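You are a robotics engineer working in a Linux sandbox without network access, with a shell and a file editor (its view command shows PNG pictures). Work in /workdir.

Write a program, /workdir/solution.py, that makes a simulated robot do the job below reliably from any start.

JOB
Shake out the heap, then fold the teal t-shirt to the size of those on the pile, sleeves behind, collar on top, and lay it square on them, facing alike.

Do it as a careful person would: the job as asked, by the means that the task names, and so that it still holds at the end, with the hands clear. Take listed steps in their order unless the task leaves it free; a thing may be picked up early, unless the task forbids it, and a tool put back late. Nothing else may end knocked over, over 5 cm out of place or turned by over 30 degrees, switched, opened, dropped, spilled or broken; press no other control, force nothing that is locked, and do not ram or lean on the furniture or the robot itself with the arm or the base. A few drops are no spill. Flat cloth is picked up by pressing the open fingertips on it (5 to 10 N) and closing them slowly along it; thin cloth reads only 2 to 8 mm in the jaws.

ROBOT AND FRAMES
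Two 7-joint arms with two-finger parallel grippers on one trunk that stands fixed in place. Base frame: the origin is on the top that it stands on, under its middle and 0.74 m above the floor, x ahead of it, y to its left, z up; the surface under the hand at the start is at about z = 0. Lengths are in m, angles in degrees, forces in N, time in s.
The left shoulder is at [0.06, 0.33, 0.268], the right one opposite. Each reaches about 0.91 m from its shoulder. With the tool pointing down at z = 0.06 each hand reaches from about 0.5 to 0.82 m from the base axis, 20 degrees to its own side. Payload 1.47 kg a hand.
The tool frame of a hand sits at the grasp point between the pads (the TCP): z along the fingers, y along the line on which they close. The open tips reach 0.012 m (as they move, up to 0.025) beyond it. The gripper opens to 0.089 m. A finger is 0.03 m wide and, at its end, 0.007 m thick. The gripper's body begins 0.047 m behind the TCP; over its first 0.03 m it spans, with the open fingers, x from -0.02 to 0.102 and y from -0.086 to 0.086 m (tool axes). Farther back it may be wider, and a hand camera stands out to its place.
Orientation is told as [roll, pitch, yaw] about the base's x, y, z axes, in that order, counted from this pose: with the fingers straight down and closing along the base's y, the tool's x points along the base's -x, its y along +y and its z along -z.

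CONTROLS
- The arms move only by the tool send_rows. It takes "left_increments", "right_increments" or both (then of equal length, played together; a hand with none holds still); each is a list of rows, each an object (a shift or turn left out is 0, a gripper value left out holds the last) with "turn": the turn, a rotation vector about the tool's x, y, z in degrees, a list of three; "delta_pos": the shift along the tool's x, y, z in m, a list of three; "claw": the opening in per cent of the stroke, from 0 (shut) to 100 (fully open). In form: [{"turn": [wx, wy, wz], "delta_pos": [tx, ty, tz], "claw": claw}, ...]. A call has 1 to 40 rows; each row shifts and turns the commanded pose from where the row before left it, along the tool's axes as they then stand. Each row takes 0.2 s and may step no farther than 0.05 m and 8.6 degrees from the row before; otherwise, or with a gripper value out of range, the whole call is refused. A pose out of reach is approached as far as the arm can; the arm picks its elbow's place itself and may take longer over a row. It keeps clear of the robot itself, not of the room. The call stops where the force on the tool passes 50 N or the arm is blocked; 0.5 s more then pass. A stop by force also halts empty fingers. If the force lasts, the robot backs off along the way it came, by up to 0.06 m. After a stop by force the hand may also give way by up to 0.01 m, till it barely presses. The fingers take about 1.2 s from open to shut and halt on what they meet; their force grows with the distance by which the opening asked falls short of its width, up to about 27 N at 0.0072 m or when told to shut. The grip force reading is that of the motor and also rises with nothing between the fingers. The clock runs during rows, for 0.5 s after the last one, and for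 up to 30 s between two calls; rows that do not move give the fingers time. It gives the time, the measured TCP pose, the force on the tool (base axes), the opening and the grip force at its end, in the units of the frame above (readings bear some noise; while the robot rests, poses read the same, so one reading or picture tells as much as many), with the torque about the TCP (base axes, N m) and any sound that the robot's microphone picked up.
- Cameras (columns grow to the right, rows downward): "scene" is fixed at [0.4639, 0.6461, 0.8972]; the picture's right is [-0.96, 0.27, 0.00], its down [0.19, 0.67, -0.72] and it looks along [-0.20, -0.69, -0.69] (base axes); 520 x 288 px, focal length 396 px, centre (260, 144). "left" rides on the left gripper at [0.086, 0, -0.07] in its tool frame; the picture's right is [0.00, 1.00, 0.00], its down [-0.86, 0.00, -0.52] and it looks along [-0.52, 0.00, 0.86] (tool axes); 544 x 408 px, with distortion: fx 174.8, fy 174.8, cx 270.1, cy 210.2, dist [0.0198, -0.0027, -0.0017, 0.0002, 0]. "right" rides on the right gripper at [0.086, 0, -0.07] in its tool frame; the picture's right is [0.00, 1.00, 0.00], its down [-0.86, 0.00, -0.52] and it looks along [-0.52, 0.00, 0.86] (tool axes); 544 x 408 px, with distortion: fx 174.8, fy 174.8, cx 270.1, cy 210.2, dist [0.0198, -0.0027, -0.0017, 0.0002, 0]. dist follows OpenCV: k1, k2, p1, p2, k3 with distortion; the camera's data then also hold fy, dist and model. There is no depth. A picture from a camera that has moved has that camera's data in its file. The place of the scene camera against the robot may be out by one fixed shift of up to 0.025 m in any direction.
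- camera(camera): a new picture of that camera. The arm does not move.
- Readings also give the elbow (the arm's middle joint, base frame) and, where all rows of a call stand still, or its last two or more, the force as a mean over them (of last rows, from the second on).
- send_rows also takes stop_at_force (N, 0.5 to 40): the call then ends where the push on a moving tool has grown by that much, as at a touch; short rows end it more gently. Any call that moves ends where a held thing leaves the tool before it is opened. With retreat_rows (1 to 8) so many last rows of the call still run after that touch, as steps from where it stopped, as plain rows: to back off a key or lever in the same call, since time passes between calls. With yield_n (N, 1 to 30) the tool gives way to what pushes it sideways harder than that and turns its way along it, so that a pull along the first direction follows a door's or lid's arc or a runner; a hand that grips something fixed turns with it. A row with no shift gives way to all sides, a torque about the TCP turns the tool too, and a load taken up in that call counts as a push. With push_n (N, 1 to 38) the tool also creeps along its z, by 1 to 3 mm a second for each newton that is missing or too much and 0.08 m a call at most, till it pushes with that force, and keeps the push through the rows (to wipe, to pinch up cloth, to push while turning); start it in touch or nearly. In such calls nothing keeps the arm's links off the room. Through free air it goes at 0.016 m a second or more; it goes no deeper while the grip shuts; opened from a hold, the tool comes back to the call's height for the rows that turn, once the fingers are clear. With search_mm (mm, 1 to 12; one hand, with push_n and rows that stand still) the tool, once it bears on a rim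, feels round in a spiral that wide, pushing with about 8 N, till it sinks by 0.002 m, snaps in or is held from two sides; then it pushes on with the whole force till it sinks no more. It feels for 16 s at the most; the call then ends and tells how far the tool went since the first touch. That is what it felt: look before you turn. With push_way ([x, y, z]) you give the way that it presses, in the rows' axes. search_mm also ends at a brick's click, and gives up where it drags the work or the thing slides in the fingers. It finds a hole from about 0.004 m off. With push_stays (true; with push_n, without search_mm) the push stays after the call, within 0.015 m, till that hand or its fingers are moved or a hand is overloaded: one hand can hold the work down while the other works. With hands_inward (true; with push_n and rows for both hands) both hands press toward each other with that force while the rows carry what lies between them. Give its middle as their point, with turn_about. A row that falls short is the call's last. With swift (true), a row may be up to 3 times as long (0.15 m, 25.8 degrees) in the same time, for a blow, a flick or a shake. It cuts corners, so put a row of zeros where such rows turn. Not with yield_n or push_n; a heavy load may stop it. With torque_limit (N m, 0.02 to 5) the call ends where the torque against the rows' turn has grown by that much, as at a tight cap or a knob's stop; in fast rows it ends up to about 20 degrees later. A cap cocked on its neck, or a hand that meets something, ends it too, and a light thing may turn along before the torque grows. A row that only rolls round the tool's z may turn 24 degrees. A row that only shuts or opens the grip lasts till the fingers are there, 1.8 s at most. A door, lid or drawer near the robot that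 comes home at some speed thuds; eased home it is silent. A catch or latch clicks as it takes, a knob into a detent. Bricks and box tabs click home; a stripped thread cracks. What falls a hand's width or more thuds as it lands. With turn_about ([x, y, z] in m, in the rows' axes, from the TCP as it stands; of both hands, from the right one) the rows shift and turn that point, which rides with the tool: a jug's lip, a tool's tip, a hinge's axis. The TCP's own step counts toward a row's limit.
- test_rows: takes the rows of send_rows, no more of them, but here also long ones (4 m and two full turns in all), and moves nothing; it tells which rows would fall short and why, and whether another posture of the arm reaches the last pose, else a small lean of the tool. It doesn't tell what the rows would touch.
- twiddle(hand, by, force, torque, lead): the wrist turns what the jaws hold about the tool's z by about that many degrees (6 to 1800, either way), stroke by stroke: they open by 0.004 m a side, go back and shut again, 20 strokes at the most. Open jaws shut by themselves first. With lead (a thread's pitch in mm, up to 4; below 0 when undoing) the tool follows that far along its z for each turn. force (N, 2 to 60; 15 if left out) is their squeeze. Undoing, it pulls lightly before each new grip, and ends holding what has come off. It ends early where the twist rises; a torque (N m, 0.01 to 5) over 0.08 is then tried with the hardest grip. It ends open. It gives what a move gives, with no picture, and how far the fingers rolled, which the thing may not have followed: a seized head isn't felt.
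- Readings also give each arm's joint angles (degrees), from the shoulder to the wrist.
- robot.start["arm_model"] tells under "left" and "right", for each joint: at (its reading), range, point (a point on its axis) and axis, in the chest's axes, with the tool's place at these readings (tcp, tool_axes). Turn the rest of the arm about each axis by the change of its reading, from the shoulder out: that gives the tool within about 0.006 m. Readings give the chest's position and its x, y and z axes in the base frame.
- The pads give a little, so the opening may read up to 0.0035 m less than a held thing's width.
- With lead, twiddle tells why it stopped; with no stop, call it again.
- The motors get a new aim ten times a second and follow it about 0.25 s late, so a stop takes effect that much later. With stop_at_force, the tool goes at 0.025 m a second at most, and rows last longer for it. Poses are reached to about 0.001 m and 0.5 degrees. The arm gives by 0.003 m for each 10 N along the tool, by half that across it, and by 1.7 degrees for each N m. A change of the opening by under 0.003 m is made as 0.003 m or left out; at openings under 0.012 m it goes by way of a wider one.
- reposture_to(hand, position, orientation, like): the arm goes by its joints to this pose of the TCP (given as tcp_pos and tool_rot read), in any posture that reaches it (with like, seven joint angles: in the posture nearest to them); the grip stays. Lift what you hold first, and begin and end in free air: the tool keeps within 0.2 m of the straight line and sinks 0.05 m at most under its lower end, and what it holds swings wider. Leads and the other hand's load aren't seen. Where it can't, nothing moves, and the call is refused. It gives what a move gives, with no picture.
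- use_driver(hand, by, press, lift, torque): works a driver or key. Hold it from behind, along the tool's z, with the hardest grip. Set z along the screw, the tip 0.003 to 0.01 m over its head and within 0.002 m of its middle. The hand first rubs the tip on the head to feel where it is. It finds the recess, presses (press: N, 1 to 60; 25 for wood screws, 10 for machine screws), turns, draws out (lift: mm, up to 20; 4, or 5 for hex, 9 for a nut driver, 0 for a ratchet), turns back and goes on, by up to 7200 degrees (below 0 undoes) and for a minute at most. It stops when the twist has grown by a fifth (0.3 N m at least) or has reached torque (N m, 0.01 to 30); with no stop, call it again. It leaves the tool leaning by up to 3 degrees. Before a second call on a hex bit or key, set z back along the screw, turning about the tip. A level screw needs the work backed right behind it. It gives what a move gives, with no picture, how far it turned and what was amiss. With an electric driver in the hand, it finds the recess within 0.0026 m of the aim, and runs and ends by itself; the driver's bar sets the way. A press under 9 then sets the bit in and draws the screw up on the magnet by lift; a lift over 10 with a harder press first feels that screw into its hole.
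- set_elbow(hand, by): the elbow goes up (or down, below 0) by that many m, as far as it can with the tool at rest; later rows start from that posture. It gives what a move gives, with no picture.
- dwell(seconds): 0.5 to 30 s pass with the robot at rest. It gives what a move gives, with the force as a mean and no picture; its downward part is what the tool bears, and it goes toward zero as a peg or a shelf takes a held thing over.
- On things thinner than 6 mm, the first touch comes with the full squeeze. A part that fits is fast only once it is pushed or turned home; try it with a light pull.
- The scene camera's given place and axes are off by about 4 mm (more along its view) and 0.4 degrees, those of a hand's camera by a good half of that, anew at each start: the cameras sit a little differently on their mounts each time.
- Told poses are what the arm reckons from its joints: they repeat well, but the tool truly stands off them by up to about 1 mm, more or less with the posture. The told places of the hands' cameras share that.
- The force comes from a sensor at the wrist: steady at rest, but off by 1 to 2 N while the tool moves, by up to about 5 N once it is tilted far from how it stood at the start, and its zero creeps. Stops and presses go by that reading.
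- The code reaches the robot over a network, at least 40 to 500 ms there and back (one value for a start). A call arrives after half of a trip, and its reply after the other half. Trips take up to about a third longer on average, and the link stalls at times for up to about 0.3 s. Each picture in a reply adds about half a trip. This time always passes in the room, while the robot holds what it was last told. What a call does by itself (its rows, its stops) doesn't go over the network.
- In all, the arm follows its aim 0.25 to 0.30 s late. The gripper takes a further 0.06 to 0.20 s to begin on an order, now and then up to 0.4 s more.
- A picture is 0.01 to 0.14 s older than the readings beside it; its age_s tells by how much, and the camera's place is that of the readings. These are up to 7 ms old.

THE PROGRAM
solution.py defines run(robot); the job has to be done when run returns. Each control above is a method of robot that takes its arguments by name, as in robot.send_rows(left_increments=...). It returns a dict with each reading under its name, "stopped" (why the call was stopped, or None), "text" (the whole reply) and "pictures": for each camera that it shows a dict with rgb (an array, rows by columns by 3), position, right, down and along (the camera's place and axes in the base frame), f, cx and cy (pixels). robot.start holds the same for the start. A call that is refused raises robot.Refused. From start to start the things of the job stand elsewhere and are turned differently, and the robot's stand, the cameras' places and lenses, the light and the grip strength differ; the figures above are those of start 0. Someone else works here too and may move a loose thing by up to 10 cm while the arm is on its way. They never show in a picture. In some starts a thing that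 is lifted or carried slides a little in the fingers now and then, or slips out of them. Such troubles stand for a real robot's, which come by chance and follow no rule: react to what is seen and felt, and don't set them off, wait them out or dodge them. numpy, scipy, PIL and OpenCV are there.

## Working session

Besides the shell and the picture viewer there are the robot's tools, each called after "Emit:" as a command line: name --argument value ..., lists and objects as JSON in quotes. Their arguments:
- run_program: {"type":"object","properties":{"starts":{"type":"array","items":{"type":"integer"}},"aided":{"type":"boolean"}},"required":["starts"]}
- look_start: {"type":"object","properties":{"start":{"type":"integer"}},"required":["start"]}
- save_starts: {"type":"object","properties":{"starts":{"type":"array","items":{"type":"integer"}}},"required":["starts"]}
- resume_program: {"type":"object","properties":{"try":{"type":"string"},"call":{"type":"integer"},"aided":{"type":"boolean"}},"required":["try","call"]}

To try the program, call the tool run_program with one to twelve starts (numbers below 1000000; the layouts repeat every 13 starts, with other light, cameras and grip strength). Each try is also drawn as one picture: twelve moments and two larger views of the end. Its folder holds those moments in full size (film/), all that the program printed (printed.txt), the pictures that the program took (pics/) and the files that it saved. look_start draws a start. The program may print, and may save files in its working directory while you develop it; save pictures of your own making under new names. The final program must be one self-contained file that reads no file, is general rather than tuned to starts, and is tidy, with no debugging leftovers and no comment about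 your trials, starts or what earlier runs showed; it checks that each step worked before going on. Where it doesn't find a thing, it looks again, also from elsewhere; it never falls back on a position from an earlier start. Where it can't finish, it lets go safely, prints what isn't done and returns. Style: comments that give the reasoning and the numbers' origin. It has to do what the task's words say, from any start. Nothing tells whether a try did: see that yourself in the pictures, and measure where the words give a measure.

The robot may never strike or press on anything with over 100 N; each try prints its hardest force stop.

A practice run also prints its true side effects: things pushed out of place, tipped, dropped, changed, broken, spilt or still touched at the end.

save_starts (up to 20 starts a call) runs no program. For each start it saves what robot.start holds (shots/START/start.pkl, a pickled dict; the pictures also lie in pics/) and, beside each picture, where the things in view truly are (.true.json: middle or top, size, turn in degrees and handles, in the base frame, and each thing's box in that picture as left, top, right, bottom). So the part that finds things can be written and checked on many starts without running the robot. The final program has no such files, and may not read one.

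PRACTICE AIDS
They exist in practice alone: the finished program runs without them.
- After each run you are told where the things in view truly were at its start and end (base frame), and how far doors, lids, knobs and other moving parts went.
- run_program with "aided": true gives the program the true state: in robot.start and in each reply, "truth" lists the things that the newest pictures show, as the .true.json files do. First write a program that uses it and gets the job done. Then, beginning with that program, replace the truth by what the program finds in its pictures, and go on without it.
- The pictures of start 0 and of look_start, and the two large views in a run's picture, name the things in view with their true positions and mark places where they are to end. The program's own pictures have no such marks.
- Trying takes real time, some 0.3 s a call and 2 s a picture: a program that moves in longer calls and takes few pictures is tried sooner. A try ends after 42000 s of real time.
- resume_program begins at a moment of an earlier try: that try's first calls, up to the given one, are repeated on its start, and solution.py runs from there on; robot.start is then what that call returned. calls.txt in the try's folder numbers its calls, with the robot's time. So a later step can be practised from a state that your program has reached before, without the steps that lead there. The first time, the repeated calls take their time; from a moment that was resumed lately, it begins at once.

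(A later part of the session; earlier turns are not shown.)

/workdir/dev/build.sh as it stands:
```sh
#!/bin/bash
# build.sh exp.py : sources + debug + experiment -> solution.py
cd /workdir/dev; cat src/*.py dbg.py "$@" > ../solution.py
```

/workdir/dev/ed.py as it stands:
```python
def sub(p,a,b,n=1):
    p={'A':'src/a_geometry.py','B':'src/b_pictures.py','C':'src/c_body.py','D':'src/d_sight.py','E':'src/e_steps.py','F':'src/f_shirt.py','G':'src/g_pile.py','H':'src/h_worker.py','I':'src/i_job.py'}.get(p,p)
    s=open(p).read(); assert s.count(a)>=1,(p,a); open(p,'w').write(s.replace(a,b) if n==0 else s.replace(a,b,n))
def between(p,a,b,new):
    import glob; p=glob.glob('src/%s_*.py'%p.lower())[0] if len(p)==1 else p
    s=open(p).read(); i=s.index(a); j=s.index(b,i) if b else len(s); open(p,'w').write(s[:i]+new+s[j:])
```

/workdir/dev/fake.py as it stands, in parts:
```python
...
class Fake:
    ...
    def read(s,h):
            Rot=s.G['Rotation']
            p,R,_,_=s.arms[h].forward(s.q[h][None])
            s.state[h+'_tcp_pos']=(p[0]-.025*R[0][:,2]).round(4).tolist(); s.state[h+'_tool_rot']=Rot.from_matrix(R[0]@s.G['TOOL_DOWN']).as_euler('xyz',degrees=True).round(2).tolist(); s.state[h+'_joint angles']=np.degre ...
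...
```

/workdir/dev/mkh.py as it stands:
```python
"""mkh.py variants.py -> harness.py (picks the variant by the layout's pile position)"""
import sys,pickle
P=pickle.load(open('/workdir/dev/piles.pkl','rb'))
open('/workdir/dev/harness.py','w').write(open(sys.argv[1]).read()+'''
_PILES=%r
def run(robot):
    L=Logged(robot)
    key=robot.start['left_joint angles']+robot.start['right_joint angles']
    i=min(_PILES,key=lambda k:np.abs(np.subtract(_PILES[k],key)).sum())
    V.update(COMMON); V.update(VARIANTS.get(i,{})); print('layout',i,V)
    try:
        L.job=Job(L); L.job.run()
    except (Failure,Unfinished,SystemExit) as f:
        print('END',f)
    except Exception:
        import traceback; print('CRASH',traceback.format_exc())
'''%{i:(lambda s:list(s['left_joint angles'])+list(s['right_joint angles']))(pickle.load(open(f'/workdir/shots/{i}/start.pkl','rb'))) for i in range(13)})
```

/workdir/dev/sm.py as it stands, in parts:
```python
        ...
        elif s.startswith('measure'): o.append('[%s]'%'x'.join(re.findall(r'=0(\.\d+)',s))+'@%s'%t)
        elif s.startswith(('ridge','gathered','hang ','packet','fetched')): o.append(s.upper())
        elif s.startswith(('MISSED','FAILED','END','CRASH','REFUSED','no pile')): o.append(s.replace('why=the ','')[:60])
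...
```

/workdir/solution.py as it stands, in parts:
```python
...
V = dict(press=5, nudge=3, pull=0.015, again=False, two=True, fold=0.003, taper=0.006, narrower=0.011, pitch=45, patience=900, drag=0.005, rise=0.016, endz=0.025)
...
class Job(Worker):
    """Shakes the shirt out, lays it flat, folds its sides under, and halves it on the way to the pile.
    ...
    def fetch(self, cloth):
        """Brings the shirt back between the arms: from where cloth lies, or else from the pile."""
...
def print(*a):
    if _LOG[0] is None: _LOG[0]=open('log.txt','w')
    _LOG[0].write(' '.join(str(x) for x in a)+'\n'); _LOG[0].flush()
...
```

```bash
cd /workdir/dev && cat src/f_shirt.py
```

```text
# ---------------------------------------------------------------- the shirt's shape

class Outline:
    """The outline of the flat shirt, as measured in top views: x across from its middle, y down
    from the collar's tips. Each stretch is named after the part that it bounds."""

    HALF = [("collar", 0, 0.012), ("collar", 0.033, 0.009), ("collar", 0.052, 0.0),
            ("shoulder", 0.066, 0.013), ("sleeve", 0.136, 0.042), ("sleeve", 0.195, 0.072),
            ("sleeve", 0.247, 0.106), ("sleeve", 0.203, 0.188), ("side", 0.163, 0.180),
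            ("side", 0.154, 0.26), ("hem", 0.150, 0.42), (None, 0, 0.42)]
    LENGTH, HALF_WIDTH = 0.42, 0.152
    HALF_SPAN = 0.235    # from the middle to a cuff, less the cloth that a pinch takes up
    PRINT = 0.135        # y of the print on the chest
    OPEN_AREA = 0.114    # four fifths of its area; a shirt that covers more has no large fold

    def __init__(self):
        points, normals, names = [], [], []
        for (name, *a), (_, *b) in zip(self.HALF, self.HALF[1:]):
            step = np.subtract(b, a)
            count = max(1, round(np.linalg.norm(step) / 0.008))
            points += [a + step * (k + 0.5) / count for k in range(count)]
            normals += [-across(unit(step))] * count
            names += [name] * count
        self.points = np.vstack([points, np.multiply(points, [-1, 1])])
        self.normals = np.vstack([normals, np.multiply(normals, [-1, 1])])
        self.names = np.array(names * 2)

    def top_edge(self, x):
        """y of the shoulder line at x."""
        return np.interp(abs(x), *np.array([p[1:] for p in self.HALF[:7]]).T)


OUTLINE = Outline()


class Frame:
    """Axes on the table for a flat thing: y runs along down, x a quarter turn to its right.

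    So on a shirt that lies face down, x points to its wearer's left."""

    def __init__(self, origin, down):
        self.origin, self.down = np.asarray(origin, float), unit(down)
        self.side = -across(self.down)

    def at(self, x, y):
        return self.origin + np.multiply.outer(x, self.side) + np.multiply.outer(y, self.down)

    def local(self, points):
        return (points - self.origin) @ np.array([self.side, self.down]).T


# The shirt's frame; the sign of x on the side that was matched; how well the outline meets the
# rim in all (0 to 1), and for each part of that side.
Match = namedtuple("Match", "frame side score parts")
# A corner's place, and the directions in which its two edges lead up to it.
Corner = namedtuple("Corner", "tip out down")


class Cloth:
    """The shirt's silhouette in a top view."""

    def __init__(self, view, mask):
        self.view, self.mask = view, mask
        self.points = view.xy[mask]
        self.area = mask.sum() * CELL ** 2
        self.centre = self.points.mean(0)
        coloured = view.xy[mask & (view.warm > 0.5)]
        self.print = coloured.mean(0) if len(coloured) * CELL ** 2 > 4e-5 else None
        inside, outside = ndimage.distance_transform_edt(mask), ndimage.distance_transform_edt(~mask)
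        self.distance = ndimage.gaussian_filter((outside - inside + mask - 0.5) * CELL, 1.0)
        by_depth, by_run = np.gradient(ndimage.gaussian_filter(self.distance, 1.5), CELL)
        self.outward = -by_depth[..., None] * view.room.ahead - by_run[..., None] * view.room.left
        self.rim = mask & (inside < 1.2)

    def tip_near(self, point, inset):
        """Where to pinch the tip at a point of the rim, and the way that it points. The place
        lies inset within the rim, if the tip is wide enough, so that both fingers stand on cloth."""
        away = np.linalg.norm(self.points - point, axis=1)
        fit = np.minimum(-self.distance[self.mask], inset) - 0.2 * away - (away > away.min() + 2 * inset)
        return self.points[np.argmax(fit)], unit(point - self.points[away < away.min() + 0.07].mean(0))

    def nearest(self, point, inset=0.0):
        """The nearest place that lies at least inset within the rim."""
        lacking = np.maximum(0, inset + self.distance[self.mask])
        return self.points[np.argmin(np.linalg.norm(self.points - point, axis=1) + 10 * lacking)]

    def farthest(self, way):
        reach = self.points @ way
        return self.points[reach > reach.max() - 0.004].mean(0)

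    def edge(self, point, out, within=0.05):
        """Where the cloth ends on the line through point along out, over a finger's width."""
        along, beside = ((self.points - point) @ np.array([out, across(out)]).T).T
        near = (np.abs(along) < within)
        ends = [along[near & (np.abs(beside - b) < 0.004)].max(initial=-within) for b in (-0.01, 0, 0.01)]
        return point + out * np.median(ends)

    def corner(self, out, down):
        """The corner that points between out and down, from straight lines through its two edges."""
        tip = self.farthest(unit(out + down))
        (a, b), (c, d) = ([self.edge(tip - back * way, other) for back in (0.045, 0.11)]
                          for way, other in ((out, down), (down, out)))
        return Corner(crossing([a, c], [b, d]), unit(a - b), unit(c - d))

    def sharpest(self, count=6):
        """Points of the rim with the least cloth around them: most often sleeves and corners."""
        around = ndimage.gaussian_filter(self.mask.astype(np.float32), 0.022 / CELL)[self.rim]
        found = []
        for point in self.view.xy[self.rim][np.argsort(around)]:
            if len(found) < count and all(np.linalg.norm(point - other) > 0.05 for other in found):
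                found.append(point)
        return found

    def hem(self):
        """The ends of the hem, if most of it lies open to view; else None.

        It is a straight stretch of the rim with stitches, a tenth darker, about 0.011 m within."""
        rim = self.view.xy[self.rim][::4]
        ends = rim[np.argwhere(np.triu(np.abs(np.linalg.norm(rim[:, None] - rim, axis=2) - 0.26) < 0.065))]
        lines = np.linspace(ends[:, 0], ends[:, 1], 30, axis=1)
        # The edge toward the wall is the fold by which the shirt was held.
        lines = lines[(np.abs(self.view.at(self.distance, lines)).max(1) < 0.016)
                      & (self.view.at(self.outward, lines).mean(1) @ self.view.room.ahead < 0.7)]
        if not len(lines):
            return None
        out = self.view.at(self.outward, lines)
        edge = lines - out * self.view.at(self.distance, lines)[..., None]
        dark = np.max([self.view.darker(edge - within * out, out) for within in np.arange(0.007, 0.024, CELL)], 0)
        stitched = (dark > 0.04).mean(1)
        best = np.argmax((stitched - 0.3) * np.linalg.norm(lines[:, 0] - lines[:, -1], axis=1))
        note("hem", stitched=stitched[best])
        return lines[best, [0, -1]] if stitched[best] > 0.75 else None

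    def agreement(self, placings, slack):
        """How well each point of the outline meets the rim (0 to 1), for placings (n by 3: the
        collar's place and the heading toward the hem)."""
        down = direction(placings[:, 2]).T
        axes = np.stack([-across(down.T).T, down], 1)
        points = placings[:, None, :2] + OUTLINE.points @ axes
        facing = (self.view.at(self.outward, points) * (OUTLINE.normals @ axes)).sum(-1)
        return np.exp(-(self.view.at(self.distance, points) / slack) ** 2) * np.clip((facing - 0.6) / 0.3, 0, 1)

    def match(self, out):
        """The side of the shirt that lies flattest; in doubt the one toward out."""
        return max((self.match_side(side) for side in (-1, 1)),
                   key=lambda match: match.score + 0.1 * (match.side * match.frame.side @ out > 0))

    def match_side(self, side):
        """Lays the outline on the silhouette so that most of one side meets the rim. Collar,
        shoulder and sleeve count most, as folds may mimic the straight parts."""
        own = OUTLINE.points[:, 0] * side > 0
        weights = {"collar": (2, 2), "shoulder": (1, 2), "sleeve": (0.3, 1.5), "side": (0, 0.7), "hem": (0.3, 0.7)}
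        if self.area > OUTLINE.OPEN_AREA:
            weights.update(side=(2, 3), hem=(2, 3))
        weight = np.array([weights[name][int(mine)] for name, mine in zip(OUTLINE.names, own)])
        rim, outward = self.view.xy[self.rim][::3], self.outward[self.rim][::3]
        facing = np.degrees(np.arctan2(outward[:, 1], outward[:, 0]))
        # The middles of collar, cuff and hem are tried at each point of the rim.
        placings = []
        for mark in ([0, 0.012], [side * 0.225, 0.147], [0, OUTLINE.LENGTH]):
            k = np.argmin(np.linalg.norm(OUTLINE.points - mark, axis=1))
            for turn in range(-20, 21, 5):
                down = facing + turn + 90 - heading(OUTLINE.normals[k])
                offset = OUTLINE.points[k, 0] * direction(down - 90) + OUTLINE.points[k, 1] * direction(down)
                placings.append(np.column_stack([rim - offset.T, down]))
        placings = np.vstack(placings)
        if self.print is not None:
            off = np.linalg.norm(placings[:, :2] + OUTLINE.PRINT * direction(placings[:, 2]).T - self.print, axis=1)
            placings = placings[off < off.min() + 0.05]
        steps = np.stack(np.meshgrid(*[[-1, 0, 1]] * 3), -1).reshape(-1, 3) * [1, 1, 250]
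        for keep, step, slack in ((60, 0.006, 0.014), (30, 0.004, 0.011), (10, 0.002, 0.009), (4, 0.001, 0.009)):
            best = placings[np.argsort(self.agreement(placings, slack) @ weight)[-keep:]]
            placings = (best[:, None] + step * steps).reshape(-1, 3)
        best = placings[np.argmax(self.agreement(placings, 0.009) @ weight)]
        meets = self.agreement(best[None], 0.012)[0]
        return Match(Frame(best[:2], direction(best[2])), side, meets @ weight / weight.sum(),
                     {name: meets[(OUTLINE.names == name) & own].mean() for name in weights})

    def flap_on_top(self, match):
        """The direction of the crease, where the shirt is folded from the matched corner of its
        hem to the other sleeve and the hem's part lies on top; else None."""
        frame, side = match.frame, match.side
        if match.parts["side"] < 0.2 or self.view.at(self.mask, frame.at(-side * 0.06, 0.37)):
            return None
        tip, armpit = self.farthest(unit(frame.down + 0.7 * side * frame.side)), frame.at(-side * 0.158, 0.15)
        beyond = side * across(unit(tip - armpit))
        first, second = (self.edge(armpit + share * (tip - armpit), beyond, 0.08) for share in (0.2, 0.75))
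        crease = unit(second - first)
        # The flap's side seam then casts a thin shadow, which is sought within 0.04 m of its place.
        shifts, along = np.arange(-0.04, 0.041, 0.002), np.linspace(0, 1, 30)
        x = -side * (OUTLINE.HALF_WIDTH + shifts[:, None, None] * (1 - along) + shifts[:, None] * along)
        light = np.log(self.view.rgb[..., 1] + 5.0)
        before, on, after = (self.view.at(light, first + mirrored(frame.at(x + off, 0.23 + 0.14 * along) - first, crease))
                             for off in (-0.005, 0, 0.005))
        # It darkens the cloth by 5 to 12 per cent; smooth cloth varies by under 2.
        return crease if np.percentile((before + after) / 2 - on, 30, axis=-1).max() > 0.035 else None


def collar_place(view, frame):
    """The neck's place in frame, if the collar's front seam shows near its origin; else None.

    The seam is an arc of 0.056 m about the neck, a tenth darker than the cloth beside it."""
    light = np.log(view.rgb[..., 1] + np.float32(5))
    places = np.mgrid[-0.046:0.047:CELL, -0.024:0.049:CELL].reshape(2, -1).T
    arc = direction(np.linspace(25, 155, 25)).T

    def along(radius):
        rows, columns = view.cell(frame.at(*(places[:, None] + radius * arc).T)).astype(np.float32).T
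        return cv2.remap(light, columns, rows, cv2.INTER_LINEAR)

    dark = np.max([np.clip((along(r - 0.005) + along(r + 0.005)) / 2 - along(r), -0.08, 0.08).mean(1)
                   for r in (0.051, 0.056, 0.061)], 0)
    note("collar", dark=dark.max())
    return places[dark.argmax()] if dark.max() > 0.035 else None


class Sheet:
    """The shirt as it lies face up, its hem roughly along down and its unfolded side along out.

    The frame starts between the collar's tips; side is the sign of x toward out."""

    def __init__(self, cloth, down, out):
        self.cloth = cloth
        rough = Frame(cloth.print - OUTLINE.PRINT * down, down)
        self.collar = collar_place(cloth.view, rough)
        middle = 0 if self.collar is None else self.collar[0]
        x, y = rough.local(cloth.points).T
        neck = rough.at(middle, np.mean([y[np.abs(x - middle - tip) < 0.02].min(initial=0.1) for tip in (-0.05, 0.05)]))
        self.corner = cloth.corner(out, down)
        self.frame = Frame(neck, self.corner.tip - OUTLINE.HALF_WIDTH * self.corner.out - neck)
        self.side = np.sign(out @ self.frame.side)

    def faults(self):
        """How far it is from lying flat, in several respects; over 1 is too far."""
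        frame, cloth, corner = self.frame, self.cloth, self.corner
        places = self.side * np.linspace(-0.05, 0.11, 9)
        hem = np.array([frame.local(cloth.edge(frame.at(x, OUTLINE.LENGTH), frame.down, 0.06))[1] for x in places])
        return {"collar": 2 * (self.collar is None),
                "length": abs(hem[:6].mean() - OUTLINE.LENGTH - 0.005) / 0.026,
                "hem": np.ptp(hem - np.polyval(np.polyfit(places, hem, 1), places)) / 0.016,
                "corner": abs(corner.out @ corner.down) / 0.3,
                "print": abs(frame.local(cloth.print)[0]) / 0.03}

    def crease(self):
        """A frame on the folded side's edge, level with the neck, and how far the edge strays from it."""
        frame, rows = self.frame, np.linspace(0.06, 0.39, 12)
        edge = np.array([frame.local(self.cloth.edge(frame.at(-self.side * 0.1, y), -self.side * frame.side, 0.08))[0] for y in rows])
        slope, offset = np.polyfit(rows, edge, 1)
        return Frame(frame.at(offset, 0), frame.down + slope * frame.side), np.abs(edge - offset - slope * rows).max()


class Strip:
    """The shirt with both its sides folded under; down tells roughly where its hem lies."""

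    def __init__(self, cloth, down):
        self.frame = Frame(cloth.centre, down)
        for _ in range(2):
            x, y = self.frame.local(cloth.points).T
            self.length = np.ptp(y) + CELL
            # The rounded ends are left out.
            rows = y.min() + self.length * np.linspace(0.12, 0.92, 30)
            edges = np.array([np.percentile(x[np.abs(y - row) < 0.005], (0, 100)) for row in rows])
            slope, offset = np.polyfit(rows, edges.mean(1), 1)
            self.frame = Frame(self.frame.at(offset + slope * y.min(), y.min()), self.frame.down + slope * self.frame.side)
        reach = (edges - (offset + slope * rows)[:, None]) * [-1, 1] + CELL / 2
        # The upper half will be the top, and the lower one may be narrower.
        self.width = 2 * np.median(reach[:15].mean(1))
        self.uneven = max(reach.max() - self.width / 2, self.width / 2 - reach[:15].min())
        self.collar = collar_place(TopView(cloth.view.room, cloth.view.shots, 0.018), self.frame)
```

```bash
cd /workdir/dev && cat > var1.py <<'E'
COMMON=dict(photos=True,limit=15000,again=8000)
VARIANTS={i:dict(strokes=1) for i in (0,2,4,5,8,10)}
_tidy=Job.tidy
def _again(self):
    r=_tidy(self); V['strokes']^=1; print('    variant strokes now',V['strokes'])
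    if r is None and _time.time()-_T0<V['again']: return self.fetch(None)
    return r
Job.tidy=_again
E
python3 mkh.py var1.py; ./build.sh harness.py; python3 -c "
import ast;ast.parse(open('/workdir/solution.py').read());exec(open('/workdir/solution.py').read());print('ok')"
```

```text
(no output)
```

Emit:
run_program --starts '[62,63,64,65,66,67,68,69,70,71,72,73]' --aided true

```text
start 62: the program ran to its end; ended at 1030 s after 470 calls; force stops 0; side effects: child tee is still touched; picture: runs/018_start62/film.png
truly, at the start (base frame, m): teal t-shirt middle [0.139, 0.11, 0.032], its own corners (two of the hem, then the upper outer ends) [[0.139, 0.066, 0.001], [0.11, 0.11, 0.002], [0.104, 0.218, 0.001], [0.2, 0.084, 0.001]], the middle of its top edge [0.135, 0.145, 0.044], 19% lying open; folded teal t-shirt middle [0.359, -0.416, 0.039], turned -94.0 degrees; folded teal t-shirt middle [0.365, -0.417, 0.018], turned -95.0 degrees; display board middle [0.363, -0.414, 0.004], turned -95.0 degrees
truly, at the end (base frame, m): teal t-shirt middle [0.472, 0.108, 0.224], its own corners (two of the hem, then the upper outer ends) [[0.505, -0.115, 0.317], [0.51, -0.111, 0.122], [0.459, 0.22, 0.014], [0.427, 0.219, 0.204]], the middle of its top edge [0.433, 0.292, 0.261], 17% lying open

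start 63: the program ran to its end; ended at 976 s after 541 calls; force stops 0; side effects: child tee is still touched; picture: runs/018_start63/film.png
truly, at the start (base frame, m): teal t-shirt middle [0.15, 0.056, 0.032], its own corners (two of the hem, then the upper outer ends) [[0.133, 0.015, 0.001], [0.122, 0.067, 0.002], [0.158, 0.169, 0.001], [0.196, 0.009, 0.001]], the middle of its top edge [0.159, 0.09, 0.044], 19% lying open; folded teal t-shirt middle [0.06, -0.54, 0.039], turned -96.0 degrees; folded teal t-shirt middle [0.07, -0.538, 0.018], turned -98.0 degrees; display board middle [0.064, -0.539, 0.004], turned -97.0 degrees
truly, at the end (base frame, m): teal t-shirt middle [0.051, -0.548, 0.062], its own corners (two of the hem, then the upper outer ends) [[0.13, -0.535, 0.051], [0.102, -0.568, 0.059], [0.116, -0.509, 0.06], [0.083, -0.568, 0.068]], the middle of its top edge [0.177, -0.565, 0.049], 27% lying open; folded teal t-shirt middle [0.06, -0.54, 0.039], turned -97.0 degrees; folded teal t-shirt middle [0.07, -0.538, 0.018], turned -98.0 degrees; display board middle [0.063, -0.538, 0.004], turned -97.0 degrees

start 64: the program ran to its end; ended at 901 s after 545 calls; force stops 0; side effects: none; picture: runs/018_start64/film.png
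truly, at the start (base frame, m): teal t-shirt middle [0.124, 0.132, 0.032], its own corners (two of the hem, then the upper outer ends) [[0.127, 0.176, 0.001], [0.154, 0.13, 0.002], [0.152, 0.022, 0.001], [0.065, 0.161, 0.001]], the middle of its top edge [0.127, 0.097, 0.044], 20% lying open; folded teal t-shirt middle [0.33, -0.433, 0.039], turned -52.0 degrees; folded teal t-shirt middle [0.334, -0.431, 0.018], turned -53.0 degrees; display board middle [0.331, -0.429, 0.004], turned -52.0 degrees
truly, at the end (base frame, m): teal t-shirt middle [0.225, 0.014, 0.006], its own corners (two of the hem, then the upper outer ends) [[0.248, 0.178, 0.002], [0.091, 0.206, 0.005], [0.194, -0.089, 0.001], [0.468, -0.038, 0.009]], the middle of its top edge [0.246, -0.176, 0.002], 74% lying open; folded teal t-shirt middle [0.331, -0.433, 0.039], turned -52.0 degrees; folded teal t-shirt middle [0.335, -0.432, 0.018], turned -53.0 degrees; display board middle [0.331, -0.429, 0.004], turned -52.0 degrees

start 65: the program ran to its end; ended at 991 s after 490 calls; force stops 0; side effects: none; picture: runs/018_start65/film.png
truly, at the start (base frame, m): teal t-shirt middle [0.168, 0.09, 0.032], its own corners (two of the hem, then the upper outer ends) [[0.254, 0.09, 0.002], [0.175, 0.084, 0.001], [0.137, 0.195, 0.001], [0.211, 0.007, 0.001]], the middle of its top edge [0.084, 0.132, 0.002], 20% lying open; folded teal t-shirt middle [0.018, -0.576, 0.018], turned -113.0 degrees; display board middle [0.017, -0.57, 0.004], turned -113.0 degrees
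truly, at the end (base frame, m): teal t-shirt middle [0.258, -0.035, 0.029], its own corners (two of the hem, then the upper outer ends) [[0.166, -0.169, 0.002], [0.194, -0.164, 0.017], [0.308, -0.056, 0.001], [0.214, -0.03, 0.001]], the middle of its top edge [0.36, -0.041, 0.011], 22% lying open

start 66: the program ran to its end; ended at 1097 s after 602 calls; force stops 0; side effects: child tee is still touched; picture: runs/018_start66/film.png
truly, at the start (base frame, m): teal t-shirt middle [0.181, 0.478, 0.032], its own corners (two of the hem, then the upper outer ends) [[0.097, 0.46, 0.002], [0.173, 0.482, 0.001], [0.233, 0.381, 0.001], [0.122, 0.55, 0.001]], the middle of its top edge [0.272, 0.453, 0.002], 20% lying open; folded teal t-shirt middle [0.227, -0.038, 0.039], turned -64.0 degrees; folded teal t-shirt middle [0.233, -0.036, 0.018], turned -65.0 degrees; display board middle [0.229, -0.035, 0.004], turned -65.0 degrees
truly, at the end (base frame, m): teal t-shirt middle [0.361, 0.532, 0.023], its own corners (two of the hem, then the upper outer ends) [[0.34, 0.382, 0.005], [0.258, 0.438, 0.011], [0.291, 0.477, 0.026], [0.369, 0.482, 0.001]], the middle of its top edge [0.444, 0.588, 0.029], 23% lying open; folded teal t-shirt middle [0.225, -0.041, 0.039], turned -64.0 degrees; folded teal t-shirt middle [0.233, -0.036, 0.018], turned -65.0 degrees; display board middle [0.229, -0.035, 0.004], turned -65.0 degrees

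start 67: the program ran to its end; ended at 1017 s after 586 calls; force stops 0; side effects: child tee is still touched; picture: runs/018_start67/film.png
truly, at the start (base frame, m): teal t-shirt middle [0.144, 0.119, 0.032], its own corners (two of the hem, then the upper outer ends) [[0.153, 0.162, 0.001], [0.173, 0.113, 0.002], [0.157, 0.006, 0.001], [0.089, 0.156, 0.001]], the middle of its top edge [0.142, 0.084, 0.044], 20% lying open; folded teal t-shirt middle [0.164, -0.527, 0.039], turned -87.0 degrees; folded teal t-shirt middle [0.173, -0.524, 0.018], turned -89.0 degrees; display board middle [0.167, -0.525, 0.004], turned -88.0 degrees
truly, at the end (base frame, m): teal t-shirt middle [0.16, -0.524, 0.062], its own corners (two of the hem, then the upper outer ends) [[0.247, -0.469, 0.061], [0.216, -0.56, 0.06], [0.23, -0.483, 0.066], [0.201, -0.565, 0.062]], the middle of its top edge [0.277, -0.507, 0.05], 26% lying open; folded teal t-shirt middle [0.163, -0.528, 0.039], turned -87.0 degrees; folded teal t-shirt middle [0.173, -0.525, 0.018], turned -89.0 degrees; display board middle [0.167, -0.525, 0.004], turned -88.0 degrees

start 68: the program ran to its end; ended at 618 s after 328 calls; force stops 0; side effects: none; picture: runs/018_start68/film.png
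truly, at the start (base frame, m): teal t-shirt middle [0.13, 0.145, 0.032], its own corners (two of the hem, then the upper outer ends) [[0.05, 0.114, 0.002], [0.122, 0.148, 0.001], [0.196, 0.058, 0.001], [0.06, 0.207, 0.001]], the middle of its top edge [0.224, 0.135, 0.002], 20% lying open; folded teal t-shirt middle [0.169, -0.522, 0.039], turned -81.0 degrees; folded teal t-shirt middle [0.176, -0.521, 0.018], turned -83.0 degrees; display board middle [0.172, -0.519, 0.004], turned -82.0 degrees
truly, at the end (base frame, m): teal t-shirt middle [0.16, -0.526, 0.062], its own corners (two of the hem, then the upper outer ends) [[0.248, -0.476, 0.053], [0.237, -0.539, 0.059], [0.193, -0.486, 0.065], [0.219, -0.558, 0.06]], the middle of its top edge [0.277, -0.522, 0.051], 27% lying open; folded teal t-shirt middle [0.176, -0.522, 0.018], turned -83.0 degrees; display board middle [0.172, -0.519, 0.004], turned -82.0 degrees

start 69: the program ran to its end; ended at 927 s after 555 calls; force stops 0; side effects: child tee is still touched; picture: runs/018_start69/film.png
truly, at the start (base frame, m): teal t-shirt middle [0.149, 0.096, 0.032], its own corners (two of the hem, then the upper outer ends) [[0.236, 0.1, 0.002], [0.157, 0.091, 0.001], [0.115, 0.201, 0.001], [0.196, 0.015, 0.001]], the middle of its top edge [0.064, 0.136, 0.002], 20% lying open; folded teal t-shirt middle [0.015, -0.547, 0.039], turned -75.0 degrees; folded teal t-shirt middle [0.022, -0.545, 0.018], turned -77.0 degrees
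truly, at the end (base frame, m): teal t-shirt middle [0.387, -0.053, 0.241], its own corners (two of the hem, then the upper outer ends) [[0.391, 0.098, 0.424], [0.347, -0.16, 0.419], [0.335, -0.18, 0.086], [0.402, 0.068, 0.141]], the middle of its top edge [0.396, -0.011, 0.058], 14% lying open

start 70: the program ran to its end; ended at 553 s after 291 calls; force stops 0; side effects: none; picture: runs/018_start70/film.png
truly, at the start (base frame, m): teal t-shirt middle [0.265, 0.449, 0.032], its own corners (two of the hem, then the upper outer ends) [[0.247, 0.409, 0.001], [0.238, 0.461, 0.002], [0.277, 0.562, 0.001], [0.31, 0.401, 0.001]], the middle of its top edge [0.275, 0.483, 0.044], 19% lying open; folded teal t-shirt middle [0.182, -0.108, 0.039], turned -101.0 degrees; folded teal t-shirt middle [0.19, -0.108, 0.018], turned -102.0 degrees; display board middle [0.186, -0.107, 0.004], turned -102.0 degrees
truly, at the end (base frame, m): teal t-shirt middle [0.171, -0.107, 0.063], its own corners (two of the hem, then the upper outer ends) [[0.259, -0.102, 0.051], [0.241, -0.162, 0.054], [0.208, -0.094, 0.061], [0.187, -0.15, 0.065]], the middle of its top edge [0.284, -0.123, 0.06], 27% lying open; folded teal t-shirt middle [0.186, -0.11, 0.039], turned -103.0 degrees; folded teal t-shirt middle [0.191, -0.108, 0.018], turned -102.0 degrees; display board middle [0.186, -0.107, 0.004], turned -102.0 degrees

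start 71: the program ran to its end; ended at 507 s after 239 calls; force stops 0; side effects: none; picture: runs/018_start71/film.png
truly, at the start (base frame, m): teal t-shirt middle [0.115, 0.116, 0.032], its own corners (two of the hem, then the upper outer ends) [[0.196, 0.147, 0.002], [0.124, 0.113, 0.001], [0.049, 0.203, 0.001], [0.185, 0.054, 0.001]], the middle of its top edge [0.022, 0.126, 0.002], 20% lying open; folded teal t-shirt middle [0.334, -0.499, 0.039], turned -89.0 degrees; folded teal t-shirt middle [0.342, -0.504, 0.018], turned -90.0 degrees; display board middle [0.338, -0.497, 0.004], turned -90.0 degrees
truly, at the end (base frame, m): teal t-shirt middle [0.329, -0.494, 0.061], its own corners (two of the hem, then the upper outer ends) [[0.425, -0.447, 0.052], [0.415, -0.512, 0.06], [0.369, -0.453, 0.069], [0.415, -0.465, 0.055]], the middle of its top edge [0.441, -0.512, 0.051], 29% lying open; folded teal t-shirt middle [0.334, -0.499, 0.039], turned -89.0 degrees; folded teal t-shirt middle [0.342, -0.504, 0.018], turned -90.0 degrees; display board middle [0.338, -0.497, 0.004], turned -90.0 degrees

start 72: the program ran to its end; ended at 926 s after 503 calls; force stops 0; side effects: child tee is still touched; picture: runs/018_start72/film.png
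truly, at the start (base frame, m): teal t-shirt middle [0.198, 0.461, 0.032], its own corners (two of the hem, then the upper outer ends) [[0.21, 0.504, 0.001], [0.227, 0.454, 0.002], [0.206, 0.348, 0.001], [0.145, 0.501, 0.001]], the middle of its top edge [0.195, 0.426, 0.044], 20% lying open; folded teal t-shirt middle [0.277, -0.131, 0.039], turned -65.0 degrees; folded teal t-shirt middle [0.283, -0.131, 0.018], turned -67.0 degrees; display board middle [0.28, -0.127, 0.004], turned -66.0 degrees
truly, at the end (base frame, m): teal t-shirt middle [0.318, 0.234, 0.008], its own corners (two of the hem, then the upper outer ends) [[0.087, 0.172, 0.004], [0.132, 0.333, 0.016], [0.423, 0.354, 0.001], [0.402, 0.16, 0.021]], the middle of its top edge [0.507, 0.188, 0.002], 63% lying open; folded teal t-shirt middle [0.283, -0.131, 0.018], turned -67.0 degrees; display board middle [0.28, -0.127, 0.004], turned -66.0 degrees; folded teal t-shirt middle [0.277, -0.131, 0.039], turned -65.0 degrees

start 73: the program ran to its end; ended at 574 s after 304 calls; force stops 0; side effects: none; picture: runs/018_start73/film.png
truly, at the start (base frame, m): teal t-shirt middle [0.19, 0.175, 0.032], its own corners (two of the hem, then the upper outer ends) [[0.201, 0.217, 0.001], [0.218, 0.167, 0.002], [0.197, 0.061, 0.001], [0.137, 0.214, 0.001]], the middle of its top edge [0.186, 0.14, 0.044], 20% lying open; folded teal t-shirt middle [0.281, -0.419, 0.039], turned -99.0 degrees; folded teal t-shirt middle [0.288, -0.425, 0.018], turned -100.0 degrees; display board middle [0.285, -0.418, 0.004], turned -100.0 degrees
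truly, at the end (base frame, m): teal t-shirt middle [0.277, -0.419, 0.063], its own corners (two of the hem, then the upper outer ends) [[0.381, -0.402, 0.051], [0.342, -0.46, 0.06], [0.329, -0.386, 0.071], [0.306, -0.453, 0.067]], the middle of its top edge [0.389, -0.436, 0.063], 27% lying open; folded teal t-shirt middle [0.281, -0.419, 0.039], turned -99.0 degrees; folded teal t-shirt middle [0.288, -0.425, 0.018], turned -100.0 degrees; display board middle [0.285, -0.418, 0.004], turned -100.0 degrees
```

```bash
cd /workdir/dev && python3 - <<'E'
from ed import *
sub('sm.py',"""        elif s.startswith(('ridge','gathered','hang ','packet','fetched')): o.append(s.upper())""",
"""        elif s.startswith('packet'): o.append('P')
        elif s.startswith('gathered'): o.append('g'+s.split('=')[1][:4])
        elif s.startswith(('ACCEPTED','fetched')): o.append(s.split()[0].upper()+'@'+str(t)+'\\n      '*s.startswith('f'))""")
E
python3 sm.py 018
```

```text
62 t 1028 real 15874 : M.023/.26 L.19 L.35 L.35 L.41 S.42 flip+1 M.096/.76 S.35 flip+1 sh() cr(.004 .123 .137 .263) S.35 tuck-1 sh() cr(.009 .106 .098 .246) S.36 tuck+1 sh() cr(.005 .091 .097 .223) second [.176x.430x.005]@363 g6.80 P P P P P P FETCHED@626
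       M.028/.24p L.36 FAILED arms have no room for spreading the shirt at=flatten: M.038/.44p L.38 S.37 flip+1 M.070/.31p S.16 flip-1 M.101/.52 S.35 flip-1 M.114/.53 S.35 flip-1 M.118/.65 S.35 flip-1 sh() cr(.003 .116 .132 .274) S.36 tuck+1 sh() cr(.003 .106 .096 .228) S.36 END time limit
63 t 975 real 15904 : M.024/.25 L.39 S.41 flip+1 M.096/.41 S.23 flip-1 M.125/.66 S.33 flip-1 sh(hem1.0) M.114/.59p S.35 tuck+1 sh() cr(.003 .109 .113 .293) S.36 tuck-1 sh() cr(.005 .085 .095 .254) second [.175x.438x.010]@246 g8.90 P P P P FETCHED@445
       M.035/.32 L.27 L.34 L.36 S.40 flip+1 M.064/.43 S.22 flip-1 M.104/.38p L.41 S.44 flip+1 M.069/.41 L.47 S.45 flip+1 M.092/.79p S.35 tuck-1 sh() cr(.005 .108 .120 .247) S.36 tuck+1 sh() cr(.001 .089 .078 .244) second [.172x.429x.006]@837 g12.0 P P P END time limit
64 t 900 real 15022 : M.028/.30 L.42 S.43 flip+1 M.072/.67p S.33 tuck-1 sh(len1.8,hem3.9) M.102/.58p S.35 tuck+1 sh() cr(.006 .108 .111 .276) S.36 tuck-1 sh() cr(.003 .079 .088 .244) second [.177x.429x.004]@210 g7.90 P P P P P P ACCEPTED@412 FETCHED@424
       M.030/.33p L.36 S.41 flip+1 M.085/.75p S.32 tuck-1 sh(len1.6,hem1.9) M.100/.58p S.31 tuck+1 sh() cr(.003 .102 .108 .271) S.36 tuck-1 sh() cr(.002 .086 .088 .238) second [.176x.435x.003]@634 g10.4 P P P P P FETCHED@802
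       M.038/.35p L.40 S.44 flip+1 M.089/.72p S.30 tuck-1 END time limit
65 t 989 real 15191 : M.028/.31 L.44 S.45 flip+1 M.088/.73p flap S.32 tuck-1 sh(len1.1) M.115/.50p S.35 tuck+1 sh() cr(.004 .143 .135 .261) S.36 tuck-1 sh() cr(.005 .090 .092 .219) second [.181x.440x.008]@254 g7.60 P P P P P P ACCEPTED@491 FETCHED@508
       M.024/.31 L.40 S.43 flip+1 M.071/.44 S.26 flip-1 M.125/.74 S.35 flip+1 sh() cr(.003 .128 .148 .300) S.36 tuck-1 sh() cr(.003 .103 .086 .264) second [.190x.430x.008]@774 g6.80 P P P FETCHED@978
       M.024/.33 END time limit
66 t 1097 real 15034 : M.028/.29 L.38 S.39 flip+1 M.105/.44 S.26 flip-1 M.133/.65 S.34 flip-1 sh() cr(.001 .114 .126 .272) S.36 tuck+1 sh() cr(.002 .102 .098 .243) second [.182x.436x.004]@246 g6.50 ## left hand out of reach, appro MISSED right hand holds no cloth MISSED right hand holds no cloth MISSED right hand holds no cloth FETCHED@565
       M.023/.24 L.40 S.45 flip+1 M.067/.54 S.32 flip+1 M.053/.37p L.37 S.38 flip+1 M.061/.50 MISSED right hand holds no cloth M.060/.51 S.27 flip-1 M.112/.46p S.34 tuck+1 sh() cr(.018 .100 .103 .253) S.36 tuck-1 sh() cr(.007 .094 .095 .234) second [.171x.437x.005]@894 g6.50 P P P FETCHED@1068
       M.026/.26 END time limit
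67 t 1016 real 15970 : M.027/.31 L.42 S.43 flip+1 M.078/.76p S.35 tuck-1 sh(hem2.4) M.109/.65p S.35 tuck+1 sh() cr(.003 .109 .112 .287) S.36 tuck-1 sh() cr(.003 .095 .101 .256) second [.179x.436x.010]@214 g6.40 P P P P P P ACCEPTED@409 FETCHED@423
       M.033/.29p L.31 L.37 S.41 flip+1 M.068/.51 S.33 flip+1 M.054/.34 L.39 S.45 flip+1 M.064/.41 S.25 flip-1 M.108/.46p S.35 tuck+1 sh(col2) M.088/.40p L.42 S.45 flip+1 M.095/.72p S.35 tuck-1 sh() cr(.004 .110 .115 .284) S.36 tuck+1 sh() cr(.005 .084 .093 .239) second [.176x.425x.004]@841 g8.70 P P P END time limit
68 t 616 real 10859 : M.026/.30 L.25 L.36 S.40 flip+1 M.075/.55 S.35 flip+1 sh(len1.5,hem1.0) M.091/.37p S.18 flip-1 M.076/.28p L.30 L.40 S.44 flip+1 M.084/.61 flap S.35 flip+1 sh() cr(.002 .130 .134 .237) S.36 tuck-1 sh() cr(.004 .091 .091 .228) second [.174x.431x.006]@399 g7.60 P P P P P P ACCEPTED@616
69 t 926 real 15013 : M.027/.30 L.38 S.39 flip+1 M.097/.41 S.25 flip-1 M.125/.65p S.35 tuck+1 sh() cr(.010 .110 .120 .301) S.36 tuck-1 sh() cr(.003 .085 .089 .259) second [.160x.431x.006]@198 g7.30 P P P P ACCEPTED@336 FETCHED@351
       M.031/.34 L.32 L.38 S.42 flip+1 M.096/.71p flap S.30 tuck-1 sh(len1.0) M.118/.58p S.35 tuck+1 sh() cr(.010 .084 .106 .296) S.36 tuck-1 sh() cr(.008 .100 .093 .249) second [.186x.428x.005]@581 g7.70 P P P P P FETCHED@783
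       M.039/.25p L.39 S.40 flip+1 M.058/.43 L.41 S.40 flip+1 M.057/.36 S.25 END time limit
70 t 552 real 8973 : M.026/.29 L.20 L.36 L.39 S.45 flip+1 M.057/.37 L.43 S.44 flip+1 M.083/.37 L.41 S.41 flip+1 M.082/.60 S.33 flip+1 sh() cr(.002 .122 .124 .233) S.36 tuck-1 sh() cr(.006 .095 .090 .223) second [.170x.437x.008]@380 g7.60 P REFUSED reposture_to it found no way there; nothing moved REFUSED reposture_to it found no way there; nothing moved REFUSED reposture_to it found no way there; nothing moved P P ACCEPTED@552
71 t 504 real 8597 : M.027/.31 L.45 S.45 flip+1 M.067/.43 L.42 S.44 flip+1 M.104/.75 flap S.33 flip+1 sh() cr(.013 .128 .130 .204) S.35 tuck-1 sh() cr(.004 .095 .087 .242) second [.170x.437x.005]@292 g7.60 P P P P ACCEPTED@504
72 t 925 real 15052 : M.027/.32 L.38 S.40 flip+1 M.072/.74 flap S.35 flip+1 M.100/.57 S.18 flip-1 M.077/.42p REFUSED reposture_to it found no way there; nothing moved REFUSED reposture_to it found no way there; nothing moved REFUSED reposture_to it found no way there; nothing moved ## left hand out of reach, appro ## left hand out of reach, appro FAILED left hand fell short of its goal at=flatten:1830/smoo M.078/.40p ## left hand out of reach, appro FAILED left hand fell short of its goal at=flatten:1832/shak M.076/.41p L.33 L.38 S.40 flip+1 M.069/.63p S.27 tuck-1 sh(len2.5) M.095/.64p S.35 tuck+1 sh() cr(.005 .118 .104 .236) S.36 tuck-1 sh(hem1.4) M.094/.61p S.35 tuck+1 sh() cr(.003 .109 .104 .283) S.36 tuck-1 sh() cr(.008 .090 .109 .276) S.36 tuck+1 sh() cr(.008 .102 .101 .261) second [.180x.434x.010]@521 STOP( stopped (right hand): the arm was blocked (f) ## the right forearm leant on so ## the right forearm leant on so FAILED why=stopped (right hand): the arm was blocked (forear M.062/.35p L.40 S.40 flip+1 M.075/.66p S.34 tuck-1 sh()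 cr(.007 .113 .112 .210) S.36 tuck+1 sh() cr(.006 .091 .092 .210) second [.181x.436x.005]@728 STOP( stopped (right hand): the arm was blocked (f) ## the right forearm leant on so FAILED why=stopped (right hand): the arm was blocked (forear M.062/.35p L.36 S.40 flip+1 M.078/.43 L.38 S.38 flip+1 M.058/.37 S.14 ## left hand out of reach, appro flip-1 END time limit
73 t 572 real 10145 : M.026/.24 L.42 S.44 flip+1 M.088/.75p flap S.34 FAILED right hand holds no cloth at=flatten:1830/smooth:1858 M.030/.32 L.29 L.39 S.41 flip+1 M.057/.50 L.28 L.39 S.42 flip+1 M.103/.43p S.32 tuck-1 sh(col2,len2.3,hem1.1,cor1.0) M.115/.56p S.35 tuck+1 sh() cr(.002 .110 .122 .310) S.36 tuck-1 sh() cr(.004 .085 .088 .241) second [.176x.436x.007]@448 g6.90 P P ACCEPTED@572
```

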